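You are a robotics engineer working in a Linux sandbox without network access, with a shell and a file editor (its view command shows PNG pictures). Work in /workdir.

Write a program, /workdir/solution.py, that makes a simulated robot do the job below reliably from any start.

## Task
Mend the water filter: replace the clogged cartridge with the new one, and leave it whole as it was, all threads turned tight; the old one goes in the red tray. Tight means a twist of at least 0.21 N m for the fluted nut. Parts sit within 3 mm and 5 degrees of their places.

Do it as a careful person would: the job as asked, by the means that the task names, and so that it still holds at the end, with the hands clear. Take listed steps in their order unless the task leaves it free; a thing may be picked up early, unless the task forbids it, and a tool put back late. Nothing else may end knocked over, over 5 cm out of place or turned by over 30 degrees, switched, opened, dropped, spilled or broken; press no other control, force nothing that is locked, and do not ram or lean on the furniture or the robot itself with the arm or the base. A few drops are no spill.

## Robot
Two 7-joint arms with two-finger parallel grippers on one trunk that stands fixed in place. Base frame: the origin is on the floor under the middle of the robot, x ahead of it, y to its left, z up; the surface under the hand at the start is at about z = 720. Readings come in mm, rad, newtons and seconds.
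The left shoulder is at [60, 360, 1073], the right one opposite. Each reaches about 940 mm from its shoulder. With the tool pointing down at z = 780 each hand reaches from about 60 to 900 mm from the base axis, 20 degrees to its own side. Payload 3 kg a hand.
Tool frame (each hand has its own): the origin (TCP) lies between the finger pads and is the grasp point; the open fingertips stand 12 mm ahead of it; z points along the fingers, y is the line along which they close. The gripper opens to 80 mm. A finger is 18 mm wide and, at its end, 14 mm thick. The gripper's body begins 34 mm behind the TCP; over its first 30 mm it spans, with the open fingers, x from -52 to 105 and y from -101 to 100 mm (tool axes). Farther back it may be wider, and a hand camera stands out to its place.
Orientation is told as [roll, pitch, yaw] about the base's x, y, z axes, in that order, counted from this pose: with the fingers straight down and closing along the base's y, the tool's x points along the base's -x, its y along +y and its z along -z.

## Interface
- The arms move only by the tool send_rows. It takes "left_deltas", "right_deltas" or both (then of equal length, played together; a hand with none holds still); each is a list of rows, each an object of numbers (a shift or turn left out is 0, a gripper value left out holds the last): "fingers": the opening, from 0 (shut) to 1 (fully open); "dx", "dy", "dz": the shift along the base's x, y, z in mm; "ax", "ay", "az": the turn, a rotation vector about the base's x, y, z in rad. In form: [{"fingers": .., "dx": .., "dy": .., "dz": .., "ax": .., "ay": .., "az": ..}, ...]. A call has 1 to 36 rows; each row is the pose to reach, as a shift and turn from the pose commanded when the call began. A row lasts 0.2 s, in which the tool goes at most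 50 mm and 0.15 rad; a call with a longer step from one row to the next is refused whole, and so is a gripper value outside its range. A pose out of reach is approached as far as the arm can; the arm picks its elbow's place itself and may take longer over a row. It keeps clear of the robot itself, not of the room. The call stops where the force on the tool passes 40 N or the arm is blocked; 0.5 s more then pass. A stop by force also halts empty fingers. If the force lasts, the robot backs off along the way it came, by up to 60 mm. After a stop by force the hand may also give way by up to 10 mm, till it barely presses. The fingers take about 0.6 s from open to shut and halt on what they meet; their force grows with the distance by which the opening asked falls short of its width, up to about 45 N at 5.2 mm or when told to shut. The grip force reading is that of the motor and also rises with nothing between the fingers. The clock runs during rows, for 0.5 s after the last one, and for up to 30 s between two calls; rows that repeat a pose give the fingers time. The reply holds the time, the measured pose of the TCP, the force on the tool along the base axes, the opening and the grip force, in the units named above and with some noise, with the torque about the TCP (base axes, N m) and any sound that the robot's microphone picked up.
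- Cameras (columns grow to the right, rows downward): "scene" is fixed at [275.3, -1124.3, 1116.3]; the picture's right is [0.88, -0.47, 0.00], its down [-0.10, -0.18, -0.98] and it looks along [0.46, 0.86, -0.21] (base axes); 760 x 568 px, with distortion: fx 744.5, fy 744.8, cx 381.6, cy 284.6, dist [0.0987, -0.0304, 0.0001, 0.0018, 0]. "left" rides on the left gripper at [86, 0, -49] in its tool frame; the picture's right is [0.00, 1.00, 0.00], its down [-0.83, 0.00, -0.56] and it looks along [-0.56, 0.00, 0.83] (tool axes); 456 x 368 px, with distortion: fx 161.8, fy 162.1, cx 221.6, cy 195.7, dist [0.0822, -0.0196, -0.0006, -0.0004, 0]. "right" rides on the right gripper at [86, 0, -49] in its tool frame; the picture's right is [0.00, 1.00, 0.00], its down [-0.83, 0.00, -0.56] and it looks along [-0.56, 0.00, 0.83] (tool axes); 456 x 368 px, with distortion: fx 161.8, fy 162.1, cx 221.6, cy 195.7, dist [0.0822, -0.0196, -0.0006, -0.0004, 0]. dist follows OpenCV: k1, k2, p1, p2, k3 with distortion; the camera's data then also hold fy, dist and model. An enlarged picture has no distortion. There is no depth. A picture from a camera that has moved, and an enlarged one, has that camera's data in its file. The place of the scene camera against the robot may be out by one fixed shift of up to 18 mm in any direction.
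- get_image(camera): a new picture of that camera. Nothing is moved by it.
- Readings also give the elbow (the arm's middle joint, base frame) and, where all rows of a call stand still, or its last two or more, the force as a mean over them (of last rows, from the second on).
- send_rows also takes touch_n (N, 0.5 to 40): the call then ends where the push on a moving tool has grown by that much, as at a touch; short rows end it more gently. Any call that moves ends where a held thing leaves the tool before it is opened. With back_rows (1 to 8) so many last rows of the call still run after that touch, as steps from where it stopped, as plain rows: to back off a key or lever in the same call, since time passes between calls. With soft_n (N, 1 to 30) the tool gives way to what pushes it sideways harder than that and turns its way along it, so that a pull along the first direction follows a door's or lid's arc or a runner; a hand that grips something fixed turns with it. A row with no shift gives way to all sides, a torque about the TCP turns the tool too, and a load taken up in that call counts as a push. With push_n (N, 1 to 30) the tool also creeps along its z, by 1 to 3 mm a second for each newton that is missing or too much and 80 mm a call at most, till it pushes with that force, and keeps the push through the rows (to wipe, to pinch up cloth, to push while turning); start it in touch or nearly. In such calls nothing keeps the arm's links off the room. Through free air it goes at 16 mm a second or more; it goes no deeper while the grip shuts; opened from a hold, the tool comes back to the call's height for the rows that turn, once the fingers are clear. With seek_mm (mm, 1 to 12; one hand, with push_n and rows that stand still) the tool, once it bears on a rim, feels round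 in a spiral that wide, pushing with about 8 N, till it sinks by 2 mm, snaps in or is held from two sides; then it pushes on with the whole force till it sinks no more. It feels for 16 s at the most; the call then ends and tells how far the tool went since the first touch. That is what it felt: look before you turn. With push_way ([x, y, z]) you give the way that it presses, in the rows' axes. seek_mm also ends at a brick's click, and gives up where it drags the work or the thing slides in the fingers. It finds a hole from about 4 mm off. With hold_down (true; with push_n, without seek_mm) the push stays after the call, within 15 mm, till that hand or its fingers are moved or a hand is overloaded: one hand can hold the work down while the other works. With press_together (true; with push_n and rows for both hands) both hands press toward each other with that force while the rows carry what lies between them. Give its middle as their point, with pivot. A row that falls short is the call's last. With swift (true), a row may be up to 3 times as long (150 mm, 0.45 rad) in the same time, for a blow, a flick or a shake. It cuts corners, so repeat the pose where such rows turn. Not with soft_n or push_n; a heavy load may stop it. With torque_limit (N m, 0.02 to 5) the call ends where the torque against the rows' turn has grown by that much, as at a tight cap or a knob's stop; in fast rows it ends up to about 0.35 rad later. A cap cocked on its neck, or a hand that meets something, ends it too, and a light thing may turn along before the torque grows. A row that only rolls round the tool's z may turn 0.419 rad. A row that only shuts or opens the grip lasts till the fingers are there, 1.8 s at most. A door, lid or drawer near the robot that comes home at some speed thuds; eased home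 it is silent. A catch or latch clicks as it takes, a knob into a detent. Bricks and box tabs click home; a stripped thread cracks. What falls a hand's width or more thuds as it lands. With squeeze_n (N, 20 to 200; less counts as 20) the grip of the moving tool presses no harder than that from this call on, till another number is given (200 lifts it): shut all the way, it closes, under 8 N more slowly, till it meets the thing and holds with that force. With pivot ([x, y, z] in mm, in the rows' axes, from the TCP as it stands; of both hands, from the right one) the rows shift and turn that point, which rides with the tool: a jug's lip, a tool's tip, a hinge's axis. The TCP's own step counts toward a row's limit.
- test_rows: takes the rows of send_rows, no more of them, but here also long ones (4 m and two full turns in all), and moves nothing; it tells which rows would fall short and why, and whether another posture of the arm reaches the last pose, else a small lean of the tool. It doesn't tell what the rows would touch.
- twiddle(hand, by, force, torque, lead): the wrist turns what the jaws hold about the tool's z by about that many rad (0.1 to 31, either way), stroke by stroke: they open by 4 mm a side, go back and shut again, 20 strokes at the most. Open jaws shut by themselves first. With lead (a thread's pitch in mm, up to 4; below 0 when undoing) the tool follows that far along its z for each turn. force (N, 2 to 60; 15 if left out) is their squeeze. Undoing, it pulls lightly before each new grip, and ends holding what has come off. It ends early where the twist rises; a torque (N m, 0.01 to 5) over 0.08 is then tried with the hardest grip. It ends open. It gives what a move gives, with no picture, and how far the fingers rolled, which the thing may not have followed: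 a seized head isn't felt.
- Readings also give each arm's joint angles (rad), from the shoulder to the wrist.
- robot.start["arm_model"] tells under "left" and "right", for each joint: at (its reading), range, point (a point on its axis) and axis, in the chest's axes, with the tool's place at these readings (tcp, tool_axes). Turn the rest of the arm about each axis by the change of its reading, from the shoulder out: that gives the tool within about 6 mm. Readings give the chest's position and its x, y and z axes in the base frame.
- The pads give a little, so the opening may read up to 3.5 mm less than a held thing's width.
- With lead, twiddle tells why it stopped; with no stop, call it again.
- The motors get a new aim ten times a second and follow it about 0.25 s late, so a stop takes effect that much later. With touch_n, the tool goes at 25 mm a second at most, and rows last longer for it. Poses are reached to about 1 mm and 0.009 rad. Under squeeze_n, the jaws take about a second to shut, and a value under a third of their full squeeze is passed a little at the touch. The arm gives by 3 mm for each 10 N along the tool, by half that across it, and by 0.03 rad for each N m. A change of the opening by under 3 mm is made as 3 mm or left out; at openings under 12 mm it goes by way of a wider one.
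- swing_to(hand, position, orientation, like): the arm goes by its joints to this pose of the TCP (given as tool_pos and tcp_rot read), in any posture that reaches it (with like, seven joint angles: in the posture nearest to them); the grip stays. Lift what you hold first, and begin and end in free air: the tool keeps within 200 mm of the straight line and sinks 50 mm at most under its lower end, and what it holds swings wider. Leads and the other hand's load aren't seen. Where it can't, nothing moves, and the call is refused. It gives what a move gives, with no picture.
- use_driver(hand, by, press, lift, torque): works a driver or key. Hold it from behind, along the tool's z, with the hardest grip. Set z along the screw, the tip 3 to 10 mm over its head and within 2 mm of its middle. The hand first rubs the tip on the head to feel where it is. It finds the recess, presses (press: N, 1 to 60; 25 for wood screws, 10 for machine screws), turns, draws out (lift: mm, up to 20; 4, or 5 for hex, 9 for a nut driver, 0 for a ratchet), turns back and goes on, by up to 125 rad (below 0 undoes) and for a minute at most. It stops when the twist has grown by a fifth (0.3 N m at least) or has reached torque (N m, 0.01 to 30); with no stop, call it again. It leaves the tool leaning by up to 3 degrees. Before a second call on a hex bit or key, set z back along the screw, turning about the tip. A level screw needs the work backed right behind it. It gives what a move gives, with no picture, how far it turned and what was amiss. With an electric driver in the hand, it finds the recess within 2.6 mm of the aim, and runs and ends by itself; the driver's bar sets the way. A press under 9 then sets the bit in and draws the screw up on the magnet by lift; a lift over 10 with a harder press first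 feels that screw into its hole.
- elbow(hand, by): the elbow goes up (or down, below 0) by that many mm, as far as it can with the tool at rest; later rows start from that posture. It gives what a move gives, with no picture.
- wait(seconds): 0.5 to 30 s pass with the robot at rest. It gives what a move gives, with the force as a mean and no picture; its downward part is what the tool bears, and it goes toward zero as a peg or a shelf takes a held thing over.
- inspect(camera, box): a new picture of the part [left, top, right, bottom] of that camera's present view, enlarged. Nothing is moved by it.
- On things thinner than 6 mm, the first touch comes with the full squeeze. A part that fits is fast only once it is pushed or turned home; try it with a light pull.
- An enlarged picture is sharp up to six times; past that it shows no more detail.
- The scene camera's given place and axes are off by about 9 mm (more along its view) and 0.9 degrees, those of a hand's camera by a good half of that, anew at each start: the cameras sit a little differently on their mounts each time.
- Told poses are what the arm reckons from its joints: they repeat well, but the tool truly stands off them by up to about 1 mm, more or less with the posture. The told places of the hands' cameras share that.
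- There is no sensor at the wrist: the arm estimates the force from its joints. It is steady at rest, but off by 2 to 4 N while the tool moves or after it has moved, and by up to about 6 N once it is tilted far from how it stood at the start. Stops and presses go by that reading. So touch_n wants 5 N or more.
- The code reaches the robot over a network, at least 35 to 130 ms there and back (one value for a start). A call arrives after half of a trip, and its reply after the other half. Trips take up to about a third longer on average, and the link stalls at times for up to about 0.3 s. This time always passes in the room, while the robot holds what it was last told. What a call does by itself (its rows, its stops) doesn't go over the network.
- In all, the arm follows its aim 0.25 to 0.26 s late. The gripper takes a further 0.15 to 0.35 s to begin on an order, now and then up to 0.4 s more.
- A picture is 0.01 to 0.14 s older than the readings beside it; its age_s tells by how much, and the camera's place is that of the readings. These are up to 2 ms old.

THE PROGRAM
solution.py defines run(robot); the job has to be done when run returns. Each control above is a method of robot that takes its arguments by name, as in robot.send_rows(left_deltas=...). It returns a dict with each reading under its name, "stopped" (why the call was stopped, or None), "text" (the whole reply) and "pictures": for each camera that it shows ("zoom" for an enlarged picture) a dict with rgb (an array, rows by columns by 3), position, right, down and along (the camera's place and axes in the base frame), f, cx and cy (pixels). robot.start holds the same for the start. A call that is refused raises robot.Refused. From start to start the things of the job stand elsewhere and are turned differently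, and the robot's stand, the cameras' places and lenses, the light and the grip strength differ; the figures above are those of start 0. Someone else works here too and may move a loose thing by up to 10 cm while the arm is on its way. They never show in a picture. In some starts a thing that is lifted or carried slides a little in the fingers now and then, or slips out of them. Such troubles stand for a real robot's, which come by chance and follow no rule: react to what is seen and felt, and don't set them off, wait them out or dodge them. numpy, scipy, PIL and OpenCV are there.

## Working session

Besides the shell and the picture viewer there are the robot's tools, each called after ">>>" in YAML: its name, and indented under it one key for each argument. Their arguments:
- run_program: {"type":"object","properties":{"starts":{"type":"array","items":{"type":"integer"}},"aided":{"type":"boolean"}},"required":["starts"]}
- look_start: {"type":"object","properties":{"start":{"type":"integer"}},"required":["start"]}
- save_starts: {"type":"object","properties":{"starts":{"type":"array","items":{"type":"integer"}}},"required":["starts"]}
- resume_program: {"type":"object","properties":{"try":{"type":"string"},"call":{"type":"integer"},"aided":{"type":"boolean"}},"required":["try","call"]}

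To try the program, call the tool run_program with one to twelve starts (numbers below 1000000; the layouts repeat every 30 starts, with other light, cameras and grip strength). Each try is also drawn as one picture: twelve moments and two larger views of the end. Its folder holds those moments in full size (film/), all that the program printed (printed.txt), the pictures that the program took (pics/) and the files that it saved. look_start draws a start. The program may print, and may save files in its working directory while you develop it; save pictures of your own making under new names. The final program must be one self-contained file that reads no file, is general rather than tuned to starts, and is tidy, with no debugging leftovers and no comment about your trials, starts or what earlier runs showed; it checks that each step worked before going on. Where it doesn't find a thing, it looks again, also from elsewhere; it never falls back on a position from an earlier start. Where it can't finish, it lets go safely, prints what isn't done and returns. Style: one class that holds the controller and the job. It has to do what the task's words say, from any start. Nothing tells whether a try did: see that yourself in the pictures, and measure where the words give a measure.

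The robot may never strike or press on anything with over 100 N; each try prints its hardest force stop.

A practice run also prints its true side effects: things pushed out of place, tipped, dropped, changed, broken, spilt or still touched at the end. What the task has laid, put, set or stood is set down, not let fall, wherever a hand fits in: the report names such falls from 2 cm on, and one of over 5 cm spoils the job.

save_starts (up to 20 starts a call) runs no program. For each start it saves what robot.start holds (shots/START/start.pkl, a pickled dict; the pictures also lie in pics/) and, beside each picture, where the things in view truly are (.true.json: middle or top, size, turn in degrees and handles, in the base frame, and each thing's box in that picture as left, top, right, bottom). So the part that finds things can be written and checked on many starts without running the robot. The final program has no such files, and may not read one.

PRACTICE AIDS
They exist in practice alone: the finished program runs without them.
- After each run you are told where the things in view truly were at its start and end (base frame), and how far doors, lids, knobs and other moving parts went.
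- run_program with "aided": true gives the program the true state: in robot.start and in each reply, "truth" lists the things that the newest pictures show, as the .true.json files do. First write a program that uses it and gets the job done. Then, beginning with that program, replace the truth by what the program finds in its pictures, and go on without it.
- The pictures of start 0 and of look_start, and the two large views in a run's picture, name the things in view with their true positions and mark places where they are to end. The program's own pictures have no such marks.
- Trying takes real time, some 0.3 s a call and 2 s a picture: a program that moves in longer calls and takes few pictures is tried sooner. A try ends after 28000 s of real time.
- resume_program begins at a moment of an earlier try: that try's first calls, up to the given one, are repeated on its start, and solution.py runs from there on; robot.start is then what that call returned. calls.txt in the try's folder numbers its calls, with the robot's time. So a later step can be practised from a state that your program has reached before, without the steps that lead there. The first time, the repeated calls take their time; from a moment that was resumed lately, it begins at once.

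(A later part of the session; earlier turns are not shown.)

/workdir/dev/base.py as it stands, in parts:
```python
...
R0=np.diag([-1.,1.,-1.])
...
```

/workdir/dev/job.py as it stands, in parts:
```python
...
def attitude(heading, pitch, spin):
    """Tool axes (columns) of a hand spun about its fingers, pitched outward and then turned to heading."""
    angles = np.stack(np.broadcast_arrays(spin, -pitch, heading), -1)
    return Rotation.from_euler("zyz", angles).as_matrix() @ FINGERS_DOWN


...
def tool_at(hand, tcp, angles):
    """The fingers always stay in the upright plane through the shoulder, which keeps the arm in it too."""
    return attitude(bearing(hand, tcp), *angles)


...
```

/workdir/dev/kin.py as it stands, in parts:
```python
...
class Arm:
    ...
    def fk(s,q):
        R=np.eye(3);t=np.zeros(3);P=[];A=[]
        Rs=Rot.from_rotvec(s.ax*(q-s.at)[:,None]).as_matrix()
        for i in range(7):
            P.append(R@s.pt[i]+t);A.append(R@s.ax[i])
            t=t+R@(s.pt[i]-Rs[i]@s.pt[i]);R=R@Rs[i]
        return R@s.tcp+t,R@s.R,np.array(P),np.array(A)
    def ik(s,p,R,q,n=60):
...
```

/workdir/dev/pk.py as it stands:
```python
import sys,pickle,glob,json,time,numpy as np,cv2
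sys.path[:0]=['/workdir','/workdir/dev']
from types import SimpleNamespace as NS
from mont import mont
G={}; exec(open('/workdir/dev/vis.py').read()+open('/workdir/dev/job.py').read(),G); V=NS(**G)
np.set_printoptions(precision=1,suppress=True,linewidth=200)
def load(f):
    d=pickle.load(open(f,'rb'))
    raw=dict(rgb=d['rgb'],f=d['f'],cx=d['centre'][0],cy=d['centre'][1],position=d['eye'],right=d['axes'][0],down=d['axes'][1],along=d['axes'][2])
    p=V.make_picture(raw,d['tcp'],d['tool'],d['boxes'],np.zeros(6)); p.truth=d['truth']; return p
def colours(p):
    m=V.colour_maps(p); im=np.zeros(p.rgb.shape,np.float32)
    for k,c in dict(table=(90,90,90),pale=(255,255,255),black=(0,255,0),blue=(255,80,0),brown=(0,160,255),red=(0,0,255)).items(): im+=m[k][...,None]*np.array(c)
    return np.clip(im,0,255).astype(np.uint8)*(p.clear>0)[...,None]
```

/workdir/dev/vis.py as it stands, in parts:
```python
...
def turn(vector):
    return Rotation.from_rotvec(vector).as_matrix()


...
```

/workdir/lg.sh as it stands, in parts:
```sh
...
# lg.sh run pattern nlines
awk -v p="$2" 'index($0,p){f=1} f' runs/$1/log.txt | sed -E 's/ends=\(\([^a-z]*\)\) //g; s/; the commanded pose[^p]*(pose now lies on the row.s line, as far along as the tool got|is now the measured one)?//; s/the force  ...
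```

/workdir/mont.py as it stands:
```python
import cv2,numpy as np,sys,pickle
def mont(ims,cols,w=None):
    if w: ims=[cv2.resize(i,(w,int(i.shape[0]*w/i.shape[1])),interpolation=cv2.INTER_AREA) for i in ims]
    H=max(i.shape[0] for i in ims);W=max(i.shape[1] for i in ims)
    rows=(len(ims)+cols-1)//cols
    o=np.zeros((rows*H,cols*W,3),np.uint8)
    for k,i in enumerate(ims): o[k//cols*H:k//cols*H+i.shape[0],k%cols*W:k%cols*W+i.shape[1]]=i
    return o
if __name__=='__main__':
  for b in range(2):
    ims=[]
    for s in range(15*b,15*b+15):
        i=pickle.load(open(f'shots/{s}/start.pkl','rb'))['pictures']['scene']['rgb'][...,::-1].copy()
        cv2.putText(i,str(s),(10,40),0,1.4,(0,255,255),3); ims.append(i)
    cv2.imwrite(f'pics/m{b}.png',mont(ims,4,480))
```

```bash
cd /workdir; grep -h "torque_limit" runs/01[34]_start*/log.txt | sed -E 's/; the commanded pose.*(pos \[)/ \1/' | cut -c1-260; grep "truth water" runs/014_start6/log.txt; tail -22 runs/014_start6/log.txt | cut -c1-250; ls runs/014_start6 | grep -v "^[pf][0-9]"; sed -n 250,256p runs/014_start6/calls.txt | cut -c1-400
```

```text
[731s #248]    send_rows {'torque_limit': 0.42} STOP stopped in row 7 (left hand): the torque grew by the amount asked pos [740.8, 68.1, 887.3] F [-0.5, -2.0, 0.3] T [0.07, -0.06, 0.11] gap 27.2 []
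[720s #244]    send_rows {'torque_limit': 0.42} STOP stopped in row 9 (right hand): the torque grew by the amount asked pos [762.0, -21.0, 888.3] F [3.2, 1.7, 0.4] T [-0.15, -0.07, 0.31] gap 27.4 []
[755s #261]    send_rows {'torque_limit': 0.42} STOP stopped in row 14 (left hand): the torque grew by the amount asked pos [737.2, -18.7, 887.5] F [1.7, -2.2, -1.2] T [-0.14, 0.24, -0.18] gap 27.4 []
[1298s #543]    send_rows {'torque_limit': 0.42} STOP stopped in row 18 (right hand): the torque grew by the amount asked pos [694.2, -6.3, 888.0] F [2.0, -0.6, 3.6] T [-0.32, 0.01, -0.3] gap 27.3 []
[1229s #385]    send_rows {'torque_limit': 0.42} STOP stopped in row 31 (left hand): the torque grew by the amount asked pos [698.8, 247.5, 886.5] F [0.4, -0.4, 4.9] T [-0.31, 0.45, -0.15] gap 27.3 []
[947s #362]    send_rows {'torque_limit': 0.42} STOP stopped in row 12 (left hand): the torque grew by the amount asked pos [804.2, 203.8, 886.7] F [0.2, -1.1, 0.3] T [0.26, -0.07, 0.31] gap 27.3 []
[860s #339]    send_rows {'torque_limit': 0.42} STOP stopped in row 18 (left hand): the torque grew by the amount asked pos [778.2, 93.5, 887.4] F [-0.3, 1.4, 1.2] T [-0.32, 0.18, 0.01] gap 27.4 []
[760s #265]    send_rows {'torque_limit': 0.42} STOP stopped in row 19 (left hand): the torque grew by the amount asked pos [667.9, 144.2, 889.2] F [-1.0, 0.5, 0.7] T [-0.3, 0.21, -0.4] gap 27.2 []
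[763s #271]    send_rows {'torque_limit': 0.42} STOP stopped in row 24 (left hand): the torque grew by the amount asked pos [734.0, 177.7, 887.2] F [0.5, 1.1, 0.7] T [-0.17, 0.48, 0.21] gap 28.9 []
[833s #302]    send_rows {'torque_limit': 0.45} STOP stopped in row 17 (right hand): the torque grew by the amount asked pos [716.4, 13.2, 886.8] F [-1.4, 0.2, 2.1] T [-0.3, 0.12, 0.05] gap 27.4 []
[1061s #438]    send_rows {'torque_limit': 0.45} STOP stopped in row 8 (right hand): the torque grew by the amount asked pos [767.3, -92.0, 886.2] F [-2.1, -1.9, 1.6] T [-0.09, -0.45, 0.29] gap 27.2 []
[918s #350]    send_rows {'torque_limit': 0.45} STOP stopped in row 8 (left hand): the torque grew by the amount asked pos [785.6, 87.6, 886.7] F [-0.6, 1.2, 2.1] T [0.03, -0.53, -0.07] gap 27.4 []
[929s #371]    send_rows {'torque_limit': 0.45} STOP stopped in row 14 (left hand): the torque grew by the amount asked pos [735.9, -35.5, 885.8] F [-0.1, 0.6, 1.9] T [0.01, -0.29, 0.04] gap 28.7 []
[802s #284]    send_rows {'torque_limit': 0.45} STOP stopped in row 24 (right hand): the torque grew by the amount asked pos [754.1, -40.5, 885.9] F [-1.6, -0.9, 0.1] T [-0.08, 0.02, -0.29] gap 27.3 []
[1227s #316]    send_rows {'torque_limit': 0.45} STOP stopped in row 20 (left hand): the torque grew by the amount asked pos [745.8, 118.3, 885.8] F [1.4, -0.5, -1.5] T [0.21, 0.18, 0.19] gap 27.3 []
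[0s #1]    truth water filter base [753.0, 95.0, 802.0] 0 -105.0
[1024s #286]    truth water filter base [754.0, 95.0, 802.0] 0 -104.0
[1044s #297]    truth clear filter housing [746.0, 118.0, 810.0] 0 -104.0
[1044s #297]    truth fluted nut [746.0, 118.0, 888.0] 0 -87.0
[1044s #297]    fit p297 stack foot [745.8 118.1 719.7] d [-0.06 0.01 -0.29] lean 0.0 score 0.62
[1044s #298]    fit p298 nut foot [746.1 118.1 879.0] d [0.34 -0.05 2.50] lean 0.0 score 0.93
[1049s #301] feel_down (left,[746.1 118.1 894.0],0) -> 0.50 
[1115s #302]    twiddle {'hand': 'left', 'by': 31, 'force': 20, 'torque': 0.18, 'lead': 1.25} STOP None pos [746.1, 117.8, 890.0] F [0.5, 1.0, -1.5] T [-0.24, 0.12, 0.01] gap 42.5 ['fingers rolled: 19.373', 'strokes: 7']
[1178s #303]    twiddle {'hand': 'left', 'by': 31, 'force': 20, 'torque': 0.18, 'lead': 1.25} STOP None pos [745.9, 118.0, 886.9] F [1.2, 2.9, -1.1] T [-0.22, 0.06, 0.04] gap 42.5 ['fingers rolled: 15.708', 'strokes: 6']
[1204s #304]    twiddle {'hand': 'left', 'by': 31, 'force': 20, 'torque': 0.18, 'lead': 1.25} STOP the twist at the wrist rose to the torque asked for pos [745.9, 118.3, 886.4] F [0.4, 1.4, -0.6] T [-0.17, 0.02, 0.17] gap 42.8 ['fingers rolled: 2.356
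[1207s #306] tighten (left)
[1211s #308]    truth sealing cap [746.0, 118.0, 840.0] 0 -103.0
[1211s #308]    truth fluted nut [746.0, 118.0, 880.0] 0 -89.0
[1211s #308]    fit p308 stack foot [745.9 118.0 719.6] d [0.10 -0.12 -0.36] lean 0.0 score 0.68
[1211s #309]    fit p309 nut foot [746.2 118.0 871.3] d [0.30 -0.03 -5.2] lean 0.0 score 0.92
[1217s #313] feel_down (left,[746.2 118.0 886.3],0) -> -0.60 
[1227s #316]    send_rows {'torque_limit': 0.45} STOP stopped in row 20 (left hand): the torque grew by the amount asked; the commanded pose is now the measured one pos [745.8, 118.3, 885.8] F [1.4, -0.5, -1.5] T [0.21, 0.18, 0.19] gap 27.3 []
[1231s #320]    truth fluted nut [746.0, 118.0, 880.0] 0 -107.0
[1231s #320]    fit p320 stack foot [745.8 118.3 719.6] d [-0.14 0.31 -0.42] lean 0.0 score 0.70
[1231s #321]    fit p321 nut foot [745.9 118.4 871.4] d [0.19 0.03 -5.1] lean 0.0 score 0.92
[1231s #321] withdraw ()
[1231s #321] get_clear ()
[1236s #323] END
[1236s #323] /workdir/runs/014_start6
calls.txt
film
film.png
log.txt
pics
printed.txt
solution.py
250 739.9 s send_rows
251 740.9 s send_rows
252 752.3 s send_rows
253 753.6 s send_rows
254 755.0 s send_rows
255 756.4 s send_rows
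256 758.7 s send_rows
```

```bash
cd /workdir; sed -n 405,470p runs/014_start12/log.txt | sed -E 's/; the commanded pose.*(pos \[)/ \1/; s/grip=\{[^}]*\}//; s/the force on the tool changed by as much as was asked/TOUCH/' | cut -c1-190; echo; sed -n 81,92p runs/014_start14/log.txt | cut -c1-200; sed -n 145,156p runs/014_start15/log.txt | cut -c1-200
```

```text
[706s #325]    truth sealing cap [765.0, -92.0, 840.0] 0 -103.0
[706s #325]    truth clear filter housing [731.0, -36.0, 960.0] 3 -132.0
[706s #325]    fit p325 stack foot [767.3 -92.1 719.2] d [0.41 -0.05 -0.84] lean 0.0 score 0.59
[706s #326]    fit p326 housing foot [730.0 -37.9 898.5] d [-4.0 -1.87 0.40] lean 2.9 score 0.76
[706s #326] gauge_load ([0.00 0.00]) -> [0.04 0.00] {name=housing  width=34 foot=[5.3 0.06 123.7] axis=[-0.05 -0.00 -1.00] taken_axis=[-0.01 -0.00 -1.00]}
[707s #327]    text ['stops so far: 2, the hardest at 58 N']
[708s #328]    text ['stops so far: 2, the hardest at 58 N']
[709s #329]    text ['stops so far: 2, the hardest at 58 N']
[710s #330]    text ['stops so far: 2, the hardest at 58 N']
[716s #331]    text ['stops so far: 2, the hardest at 58 N']
[719s #332]    send_rows {'touch_n': 7} STOP stopped in row 15 (right hand): TOUCH pos [767.3, -92.1, 904.4] F [-2.5, 0.1, -0.2] T [-0.09, -0.15, 0.12] gap 31.2 []
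[719s #332]    text ['stops so far: 2, the hardest at 58 N']
[721s #333]    send_rows {'touch_n': 12} STOP stopped in row 4 (right hand): TOUCH pos [767.0, -92.3, 903.9] F [1.5, -0.5, 0.6] T [0.03, 0.17, 0.09] gap 31.2 []
[721s #333]    text ['stops so far: 2, the hardest at 58 N']
[723s #334]    send_rows {'touch_n': 20} STOP stopped in row 8 (right hand): TOUCH pos [767.2, -92.6, 896.9] F [0.4, 1.6, -0.7] T [-0.25, 0.06, 0.3] gap 31.3 []
[723s #334]    text ['stops so far: 2, the hardest at 58 N']
[723s #334] slide_down (right,[767.3 -92.1 871.0],1006.97) -> False 
[728s #335]    text ['stops so far: 2, the hardest at 58 N']
[729s #336]    text ['stops so far: 2, the hardest at 58 N']
[730s #337]    text ['stops so far: 2, the hardest at 58 N']
[731s #338]    text ['stops so far: 2, the hardest at 58 N']
[731s #339]    truth clear filter housing [730.0, -35.0, 960.0] 2 -132.0
[731s #339]    fit p339 stack foot [767.1 -92.4 718.9] d [-0.13 -0.30 -1.07] lean 0.0 score 0.62
[731s #340]    fit p340 housing foot [729.5 -36.8 898.0] d [-3.30 -1.92 0.27] lean 2.0 score 0.77
[731s #340] gauge_load ([0.00 0.00]) -> [0.07 0.00] {name=housing  width=34 foot=[9.1 -0.24 123.3] axis=[-0.08 -0.00 -1.00] taken_axis=[-0.01 -0.00 -1.00]}
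[733s #341]    text ['stops so far: 2, the hardest at 58 N']
[734s #342]    text ['stops so far: 2, the hardest at 58 N']
[735s #343]    text ['stops so far: 2, the hardest at 58 N']
[736s #344]    text ['stops so far: 2, the hardest at 58 N']
[742s #345]    text ['stops so far: 2, the hardest at 58 N']
[745s #346]    send_rows {'touch_n': 7} STOP stopped in row 15 (right hand): TOUCH pos [767.2, -92.0, 904.0] F [-0.8, -0.1, 0.8] T [-0.14, 0.0, 0.24] gap 31.3 []
[745s #346]    text ['stops so far: 2, the hardest at 58 N']
[746s #347]    send_rows {'touch_n': 12} STOP stopped in row 4 (right hand): TOUCH pos [766.7, -92.1, 903.2] F [-2.2, 0.6, -1.4] T [-0.27, 0.0, 0.12] gap 31.3 []
[746s #347]    text ['stops so far: 2, the hardest at 58 N']
[748s #348]    send_rows {'touch_n': 20} STOP stopped in row 7 (right hand): TOUCH pos [767.1, -91.9, 896.9] F [-0.1, 1.0, -0.3] T [-0.12, -0.07, 0.1] gap 31.3 []
[748s #348]    text ['stops so far: 2, the hardest at 58 N']
[748s #348] slide_down (right,[767.5 -92.0 870.5],1006.53) -> False 
[754s #349]    text ['stops so far: 2, the hardest at 58 N']
[754s #349] !! thread_on the housing does not go over the rod
[754s #349] get_clear ()
[754s #350]    text ['stops so far: 2, the hardest at 58 N']
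[754s #350] take_stock ()
[754s #350] find_base ()
[758s #351]    text ['stops so far: 2, the hardest at 58 N']
[760s #352]    text ['stops so far: 2, the hardest at 58 N']
[760s #353]    truth new cartridge [765.0, -92.0, 790.0] 0 -158.0
[760s #353]    truth clear filter housing [523.0, -399.0, 1018.0] 3 -162.0
[764s #354]    text ['stops so far: 2, the hardest at 58 N']
[764s #356] sight_part (left,nut,[0.00 0.00])
[766s #357]    text ['stops so far: 2, the hardest at 58 N']
[768s #358]    text ['stops so far: 2, the hardest at 58 N']
[768s #359]    fit p359 nut foot [629.5 -144.4 719.9] d [-1.54 0.43 0.19] lean 0.0 score 0.92
[768s #359] sight_part (left,old,[0.00 0.00])
[771s #360]    text ['stops so far: 2, the hardest at 58 N']
[772s #361]    text ['stops so far: 2, the hardest at 58 N']
[774s #362]    text ['stops so far: 2, the hardest at 58 N']
[774s #363]    fit p363 new foot [831.1 -425.6 724.4] d [-0.15 0.33 0.13] lean 0.0 score 0.59
[774s #363] bring (housing,rod)
[774s #363] plan (housing,rod) -> { site=rod spot=[765.4 -91.8 748.0] angles=[0.00 0.00] merit=160.00 margin=30.00} 
[774s #363] thread_on (housing,{ site=rod spot=[765.4 -91.8 748.0] angles=[0.00 0.00] merit=160.00 margin=30.00})
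[775s #364]    text ['stops so far: 2, the hardest at 58 N']
[780s #365]    text ['stops so far: 2, the hardest at 58 N']
[784s #366]    text ['stops so far: 2, the hardest at 58 N']
[785s #367]    text ['stops so far: 2, the hardest at 58 N']
[785s #368]    truth clear filter housing [726.0, -37.0, 957.0] 7 -131.0
[785s #368]    fit p368 stack foot [766.9 -92.2 718.9] d [1.56 -0.36 -1.10] lean 0.0 score 0.59

[395s #127]    FORCED DROP ('old', 'off') (2, 0.4) [780.2, -152.6, 974.9] 0.0
[395s #127] !! set_down a move of the right hand failed (the held thing left the tool)
[395s #127] get_clear ()
[396s #128] take_stock ()
[396s #128] find_base ()
[402s #131]    truth clogged cartridge [785.0, -33.0, 762.0] 0 -104.0
[413s #138] sight_part (left,new,[0.00 0.00])
[418s #141]    truth new cartridge [607.0, 330.0, 762.0] 0 75.0
[418s #141]    fit p141 new foot [653.8 299.0 719.7] d [-9.6 8.9 -0.78] lean 0.0 score 0.10
[418s #141] !! sight_part the new cartridge is not where it was
[418s #141] sight_part (left,nut,[0.00 0.00])
[424s #145]    fit p145 nut foot [645.8 123.9 719.9] d [0.23 -0.15 -0.04] lean 0.0 score 0.91
[481s #188]    FORCED DROP ('new', 'on') (2, 0.4) [724.8, 26.8, 975.5] 0.0
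[481s #188] !! thread_on a move of the left hand failed (the held thing left the tool)
[481s #188] get_clear ()
[483s #189] take_stock ()
[483s #189] find_base ()
[485s #191]    truth new cartridge [780.0, 106.0, 762.0] 0 -26.0
[492s #197] sight_part (right,nut,[0.00 0.00])
[497s #200]    truth fluted nut [536.0, -100.0, 728.0] 0 175.0
[497s #200]    fit p200 nut foot [590.2 -48.1 719.7] d [5.5 -7.8 0.19] lean 0.0 score 0.08
[497s #200] !! sight_part the fluted nut is not where it was
[497s #200] sight_part (right,housing,[0.00 0.00])
[502s #204]    fit p204 housing foot [569.9 -219.1 719.9] d [-0.21 0.13 -0.02] lean 0.0 score 0.73
```

```bash
cd /workdir; cat dev/kin.py; python - <<'E'
import pickle
d=pickle.load(open('/workdir/shots/0/start.pkl','rb'))
import json
for h in('left','right'):
    m=d['arm_model'][h]
    for k,v in m.items():
        print(h,k,v if not isinstance(v,list) or len(v)<4 else '\n   '.join(map(str,v)))
E
```

```text
import numpy as np,pickle,json
from scipy.spatial.transform import Rotation as Rot
from base import ori
class Arm:
    def __init__(s,m,chest):
        s.at=np.array(m['at']); s.lo,s.hi=np.array(m['range']).T
        s.pt=np.array(m['point'])+chest; s.ax=np.array(m['axis']); s.ax/=np.linalg.norm(s.ax,axis=1)[:,None]
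        s.tcp=np.array(m['tcp'])+chest; s.R=np.array(m['tool_axes']).T
    def fk(s,q):
        R=np.eye(3);t=np.zeros(3);P=[];A=[]
        Rs=Rot.from_rotvec(s.ax*(q-s.at)[:,None]).as_matrix()
        for i in range(7):
            P.append(R@s.pt[i]+t);A.append(R@s.ax[i])
            t=t+R@(s.pt[i]-Rs[i]@s.pt[i]);R=R@Rs[i]
        return R@s.tcp+t,R@s.R,np.array(P),np.array(A)
    def ik(s,p,R,q,n=60):
        q=q.copy()
        for _ in range(n):
            x,Rx,P,A=s.fk(q)
            e=np.r_[p-x,300*Rot.from_matrix(R@Rx.T).as_rotvec()]
            if np.linalg.norm(e)<0.05: break
            J=np.r_[np.cross(A,x-P).T,300*A.T]
            d=J.T@np.linalg.solve(J@J.T+100*np.eye(6),e)
            d*=min(1,0.2/abs(d).max())
            q=np.clip(q+d,s.lo,s.hi)
        return q,np.linalg.norm(e)
def truth(s):
    T={}
    for c in ('scene','left','right'):
        for t in json.load(open(f'/workdir/shots/{s}/pics/000_{c}.true.json'))['things']: T[t['name']]=t
    return T
if __name__=='__main__':
    d=pickle.load(open('/workdir/shots/0/start.pkl','rb'))
    a=Arm(d['arm_model']['left'],np.array(d['chest position']))
    S=a.pt[0]
    print(S,[np.linalg.norm(a.pt[i]-a.pt[j]).round(1) for i,j in((0,3),(3,5),(5,6))],np.linalg.norm(a.tcp-a.pt[5]))
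    for tilt,z in((0,733),(0,800),(0,885),(0,915),(0,1020),(20,1020),(30,800),(45,736),(45,800),(45,826),(45,980),(55,800),(55,980)):
        q=a.at.copy()
        for r in range(600,1000,2):
            q,e=a.ik(np.array([60+r,360,z]),ori(0,tilt),q)
            if e>0.5: break
        print(tilt,z,r,q.round(2))
    for s in range(30):
        T=truth(s); o=[]
        for n,k in(('fluted nut','centre'),('new cartridge','centre'),('scrap','top')):
            p=np.array(T[n][k][:2]); o.append(f"{p} L{np.hypot(*(p-[60,360])):.0f} R{np.hypot(*(p-[60,-360])):.0f}")
        print(s,' | '.join(o),'spout',T['fluted nut']['yaw']+40,T.get('leaflet',{}).get('centre'))
left at 0.04346
   -0.04224
   0.00733
   2.07659
   0.00017
   1.10724
   0.05009
left range [-2.86234, 2.86234]
   [-1.72788, 1.72788]
   [-2.86234, 2.86234]
   [0.10472, 3.03687]
   [-2.86234, 2.86234]
   [-0.57596, 3.12414]
   [-3.64774, 2.07694]
left point [60.0, 360.0, 0.0]
   [60.0, 360.0, 0.0]
   [46.7, 360.6, 315.7]
   [129.0, 356.4, 319.2]
   [508.9, 337.1, 221.3]
   [508.9, 337.1, 221.3]
   [596.8, 332.6, 114.3]
left axis [0.0, 0.0, -1.0]
   [0.0435, 0.9991, 0.0]
   [0.0422, -0.0018, -0.9991]
   [0.0508, 0.9987, 0.0003]
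   [-0.8934, 0.0453, 0.447]
   [0.0508, 0.9987, 0.0002]
   [-0.0001, -0.0002, 1.0]
left slides False
   False
   False
   False
   False
   False
   False
left tcp [596.8, 332.7, 14.3]
left tool_axes [[-1.0, 0.0008, -0.0001], [0.0008, 1.0, 0.0002], [0.0001, 0.0002, -1.0]]
right at 0.22916
   0.01833
   0.0747
   2.05321
   -0.00122
   1.07163
   0.30439
right range [-2.86234, 2.86234]
   [-1.72788, 1.72788]
   [-2.86234, 2.86234]
   [0.10472, 3.03687]
   [-2.86234, 2.86234]
   [-0.57596, 3.12414]
   [-3.64774, 2.07694]
right point [60.0, -360.0, 0.0]
   [60.0, -360.0, 0.0]
   [65.7, -358.7, 315.9]
   [144.4, -334.0, 314.4]
   [503.5, -221.2, 202.5]
   [503.5, -221.2, 202.5]
   [587.3, -194.8, 95.3]
right axis [0.0, 0.0, 1.0]
   [-0.2271, 0.9739, 0.0]
   [0.0179, 0.0042, 0.9998]
   [-0.2993, 0.9542, 0.0014]
   [0.8369, 0.2632, -0.48]
   [-0.2998, 0.954, 0.0003]
   [-0.0015, -0.0002, -1.0]
right slides False
   False
   False
   False
   False
   False
   False
right tcp [587.2, -194.8, -4.7]
right tool_axes [[-1.0, 0.0, 0.0015], [0.0, 1.0, -0.0002], [-0.0015, -0.0002, -1.0]]
```

```bash
cd /workdir/dev; cat > ho.py <<'E'
from pk import *
from kin import Arm, Rot
d=pickle.load(open('/workdir/shots/0/start.pkl','rb'))
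np.set_printoptions(precision=2)
for x,z in((560,1030),(620,1030),(680,1030)):
  for h,s in (('left',1),('right',-1)):
    a=Arm(d['arm_model'][h],np.array(d['chest position']))
    for spin in (-90,-45,0,45,90):
        q=a.at.copy(); p0=np.array([520,400*s,1080.]); R0=V.tool_at(h,p0,(0,0))
        q,e=a.ik(p0,R0,q)
        R1=V.turn(np.array([-s*np.pi/2,0,0]))@V.attitude(0.,0.,np.radians(spin)); p1=np.array([x,70*s,z])
        w=Rot.from_matrix(R1@R0.T).as_rotvec(); worst=9
        for t in np.linspace(0,1,30):
            q,e=a.ik(p0+t*(p1-p0),V.turn(t*w)@R0,q); worst=min(worst,(q-a.lo).min(),(a.hi-q).min())
        for t in np.linspace(0,1,8):
            q,e=a.ik(p1-[0,85*s*t,0],R1,q); worst=min(worst,(q-a.lo).min(),(a.hi-q).min())
        P=a.fk(q)[2]
        print(x,h,spin,'cam',R1[:,0].round(1),'q',q,f'margin {worst:.2f} e {e:.1f}','elbow',P[3].round(),'wrist',P[5].round())
E
python ho.py
```

```text
560 left -90 cam [-0.  0. -1.] q [ 0.71  0.33 -0.38  2.17  1.92  1.44 -2.47] margin 0.47 e 0.0 elbow [ 211.  269. 1348.] wrist [ 505.  192. 1099.]
560 left -45 cam [-0.7  0.  -0.7] q [ 0.48  0.31 -0.13  2.16  1.88  1.38 -1.71] margin 0.58 e 0.0 elbow [ 219.  289. 1349.] wrist [ 507.  192. 1100.]
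560 left 0 cam [-1.  0.  0.] q [ 0.34  0.31  0.02  2.16  1.85  1.34 -0.93] margin 0.69 e 0.0 elbow [ 223.  300. 1349.] wrist [ 507.  192. 1101.]
560 left 45 cam [-0.7 -0.   0.7] q [ 0.25  0.31  0.12  2.16  1.84  1.32 -0.15] margin 0.70 e 0.0 elbow [ 226.  308. 1349.] wrist [ 508.  192. 1101.]
560 left 90 cam [-0. -0.  1.] q [0.2  0.31 0.17 2.16 1.83 1.31 0.63] margin 0.70 e 0.0 elbow [ 228.  312. 1349.] wrist [ 508.  192. 1101.]
560 right -90 cam [-0.  0.  1.] q [0.26 0.31 0.11 2.16 1.84 1.32 0.64] margin 0.70 e 0.0 elbow [ 226. -307. 1349.] wrist [ 508. -192. 1101.]
560 right -45 cam [-0.7  0.   0.7] q [ 0.32  0.31  0.05  2.16  1.85  1.34 -0.15] margin 0.70 e 0.0 elbow [ 224. -302. 1349.] wrist [ 507. -192. 1101.]
560 right 0 cam [-1.  0.  0.] q [ 0.41  0.31 -0.05  2.16  1.86  1.36 -0.93] margin 0.69 e 0.0 elbow [ 221. -295. 1349.] wrist [ 507. -192. 1100.]
560 right 45 cam [-0.7 -0.  -0.7] q [ 0.56  0.31 -0.21  2.17  1.89  1.4  -1.7 ] margin 0.57 e 0.0 elbow [ 217. -283. 1349.] wrist [ 506. -192. 1100.]
560 right 90 cam [-0. -0. -1.] q [ 0.82  0.34 -0.49  2.17  1.94  1.47 -2.47] margin 0.47 e 0.0 elbow [ 208. -259. 1346.] wrist [ 505. -192. 1099.]
620 left -90 cam [-0.  0. -1.] q [ 0.53  0.45 -0.24  1.96  1.88  1.43 -2.41] margin 0.54 e 0.0 elbow [ 250.  270. 1323.] wrist [ 561.  192. 1095.]
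620 left -45 cam [-0.7  0.  -0.7] q [ 0.36  0.44 -0.04  1.96  1.82  1.37 -1.64] margin 0.65 e 0.0 elbow [ 257.  289. 1324.] wrist [ 562.  192. 1096.]
620 left 0 cam [-1.  0.  0.] q [ 0.25  0.44  0.08  1.96  1.79  1.33 -0.86] margin 0.70 e 0.0 elbow [ 261.  301. 1324.] wrist [ 563.  192. 1097.]
620 left 45 cam [-0.7 -0.   0.7] q [ 0.19  0.44  0.15  1.96  1.77  1.31 -0.08] margin 0.70 e 0.0 elbow [ 264.  308. 1323.] wrist [ 563.  192. 1097.]
620 left 90 cam [-0. -0.  1.] q [0.15 0.45 0.19 1.96 1.76 1.29 0.7 ] margin 0.70 e 0.0 elbow [ 265.  312. 1323.] wrist [ 563.  192. 1097.]
620 right -90 cam [-0.  0.  1.] q [0.21 0.44 0.12 1.96 1.78 1.32 0.71] margin 0.70 e 0.0 elbow [ 263. -306. 1323.] wrist [ 563. -192. 1097.]
620 right -45 cam [-0.7  0.   0.7] q [ 0.25  0.44  0.08  1.96  1.79  1.33 -0.08] margin 0.70 e 0.0 elbow [ 261. -302. 1323.] wrist [ 563. -192. 1097.]
620 right 0 cam [-1.  0.  0.] q [ 0.32  0.44  0.01  1.96  1.81  1.35 -0.86] margin 0.70 e 0.0 elbow [ 259. -294. 1324.] wrist [ 562. -192. 1096.]
620 right 45 cam [-0.7 -0.  -0.7] q [ 0.43  0.44 -0.12  1.96  1.84  1.39 -1.63] margin 0.64 e 0.0 elbow [ 255. -282. 1323.] wrist [ 562. -192. 1096.]
620 right 90 cam [-0. -0. -1.] q [ 0.61  0.46 -0.33  1.97  1.9   1.46 -2.4 ] margin 0.54 e 0.0 elbow [ 247. -261. 1321.] wrist [ 561. -192. 1095.]
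680 left -90 cam [-0.  0. -1.] q [ 0.39  0.59 -0.12  1.73  1.82  1.4  -2.33] margin 0.60 e 0.0 elbow [ 289.  276. 1291.] wrist [ 616.  192. 1090.]
680 left -45 cam [-0.7  0.  -0.7] q [ 0.26  0.58  0.03  1.73  1.76  1.34 -1.55] margin 0.69 e 0.0 elbow [ 294.  294. 1291.] wrist [ 617.  192. 1091.]
680 left 0 cam [-1.  0.  0.] q [ 0.19  0.59  0.13  1.73  1.72  1.31 -0.77] margin 0.70 e 0.0 elbow [ 297.  304. 1290.] wrist [ 617.  192. 1092.]
680 left 45 cam [-0.7 -0.   0.7] q [0.14 0.59 0.19 1.73 1.7  1.28 0.01] margin 0.70 e 0.0 elbow [ 299.  311. 1290.] wrist [ 617.  192. 1092.]
680 left 90 cam [-0. -0.  1.] q [0.12 0.6  0.21 1.73 1.69 1.28 0.79] margin 0.70 e 0.0 elbow [ 300.  313. 1289.] wrist [ 617.  192. 1092.]
680 right -90 cam [-0.  0.  1.] q [0.18 0.59 0.14 1.73 1.72 1.3  0.8 ] margin 0.70 e 0.0 elbow [ 298. -306. 1290.] wrist [ 617. -192. 1092.]
680 right -45 cam [-0.7  0.   0.7] q [0.19 0.59 0.12 1.73 1.73 1.31 0.01] margin 0.70 e 0.0 elbow [ 297. -303. 1290.] wrist [ 617. -192. 1092.]
680 right 0 cam [-1.  0.  0.] q [ 0.24  0.59  0.06  1.73  1.75  1.33 -0.77] margin 0.70 e 0.0 elbow [ 295. -297. 1291.] wrist [ 617. -192. 1091.]
680 right 45 cam [-0.7 -0.  -0.7] q [ 0.32  0.59 -0.04  1.73  1.79  1.37 -1.55] margin 0.69 e 0.0 elbow [ 292. -286. 1291.] wrist [ 616. -192. 1091.]
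680 right 90 cam [-0. -0. -1.] q [ 0.46  0.59 -0.2   1.74  1.85  1.43 -2.32] margin 0.60 e 0.0 elbow [ 286. -267. 1290.] wrist [ 616. -192. 1090.]
```

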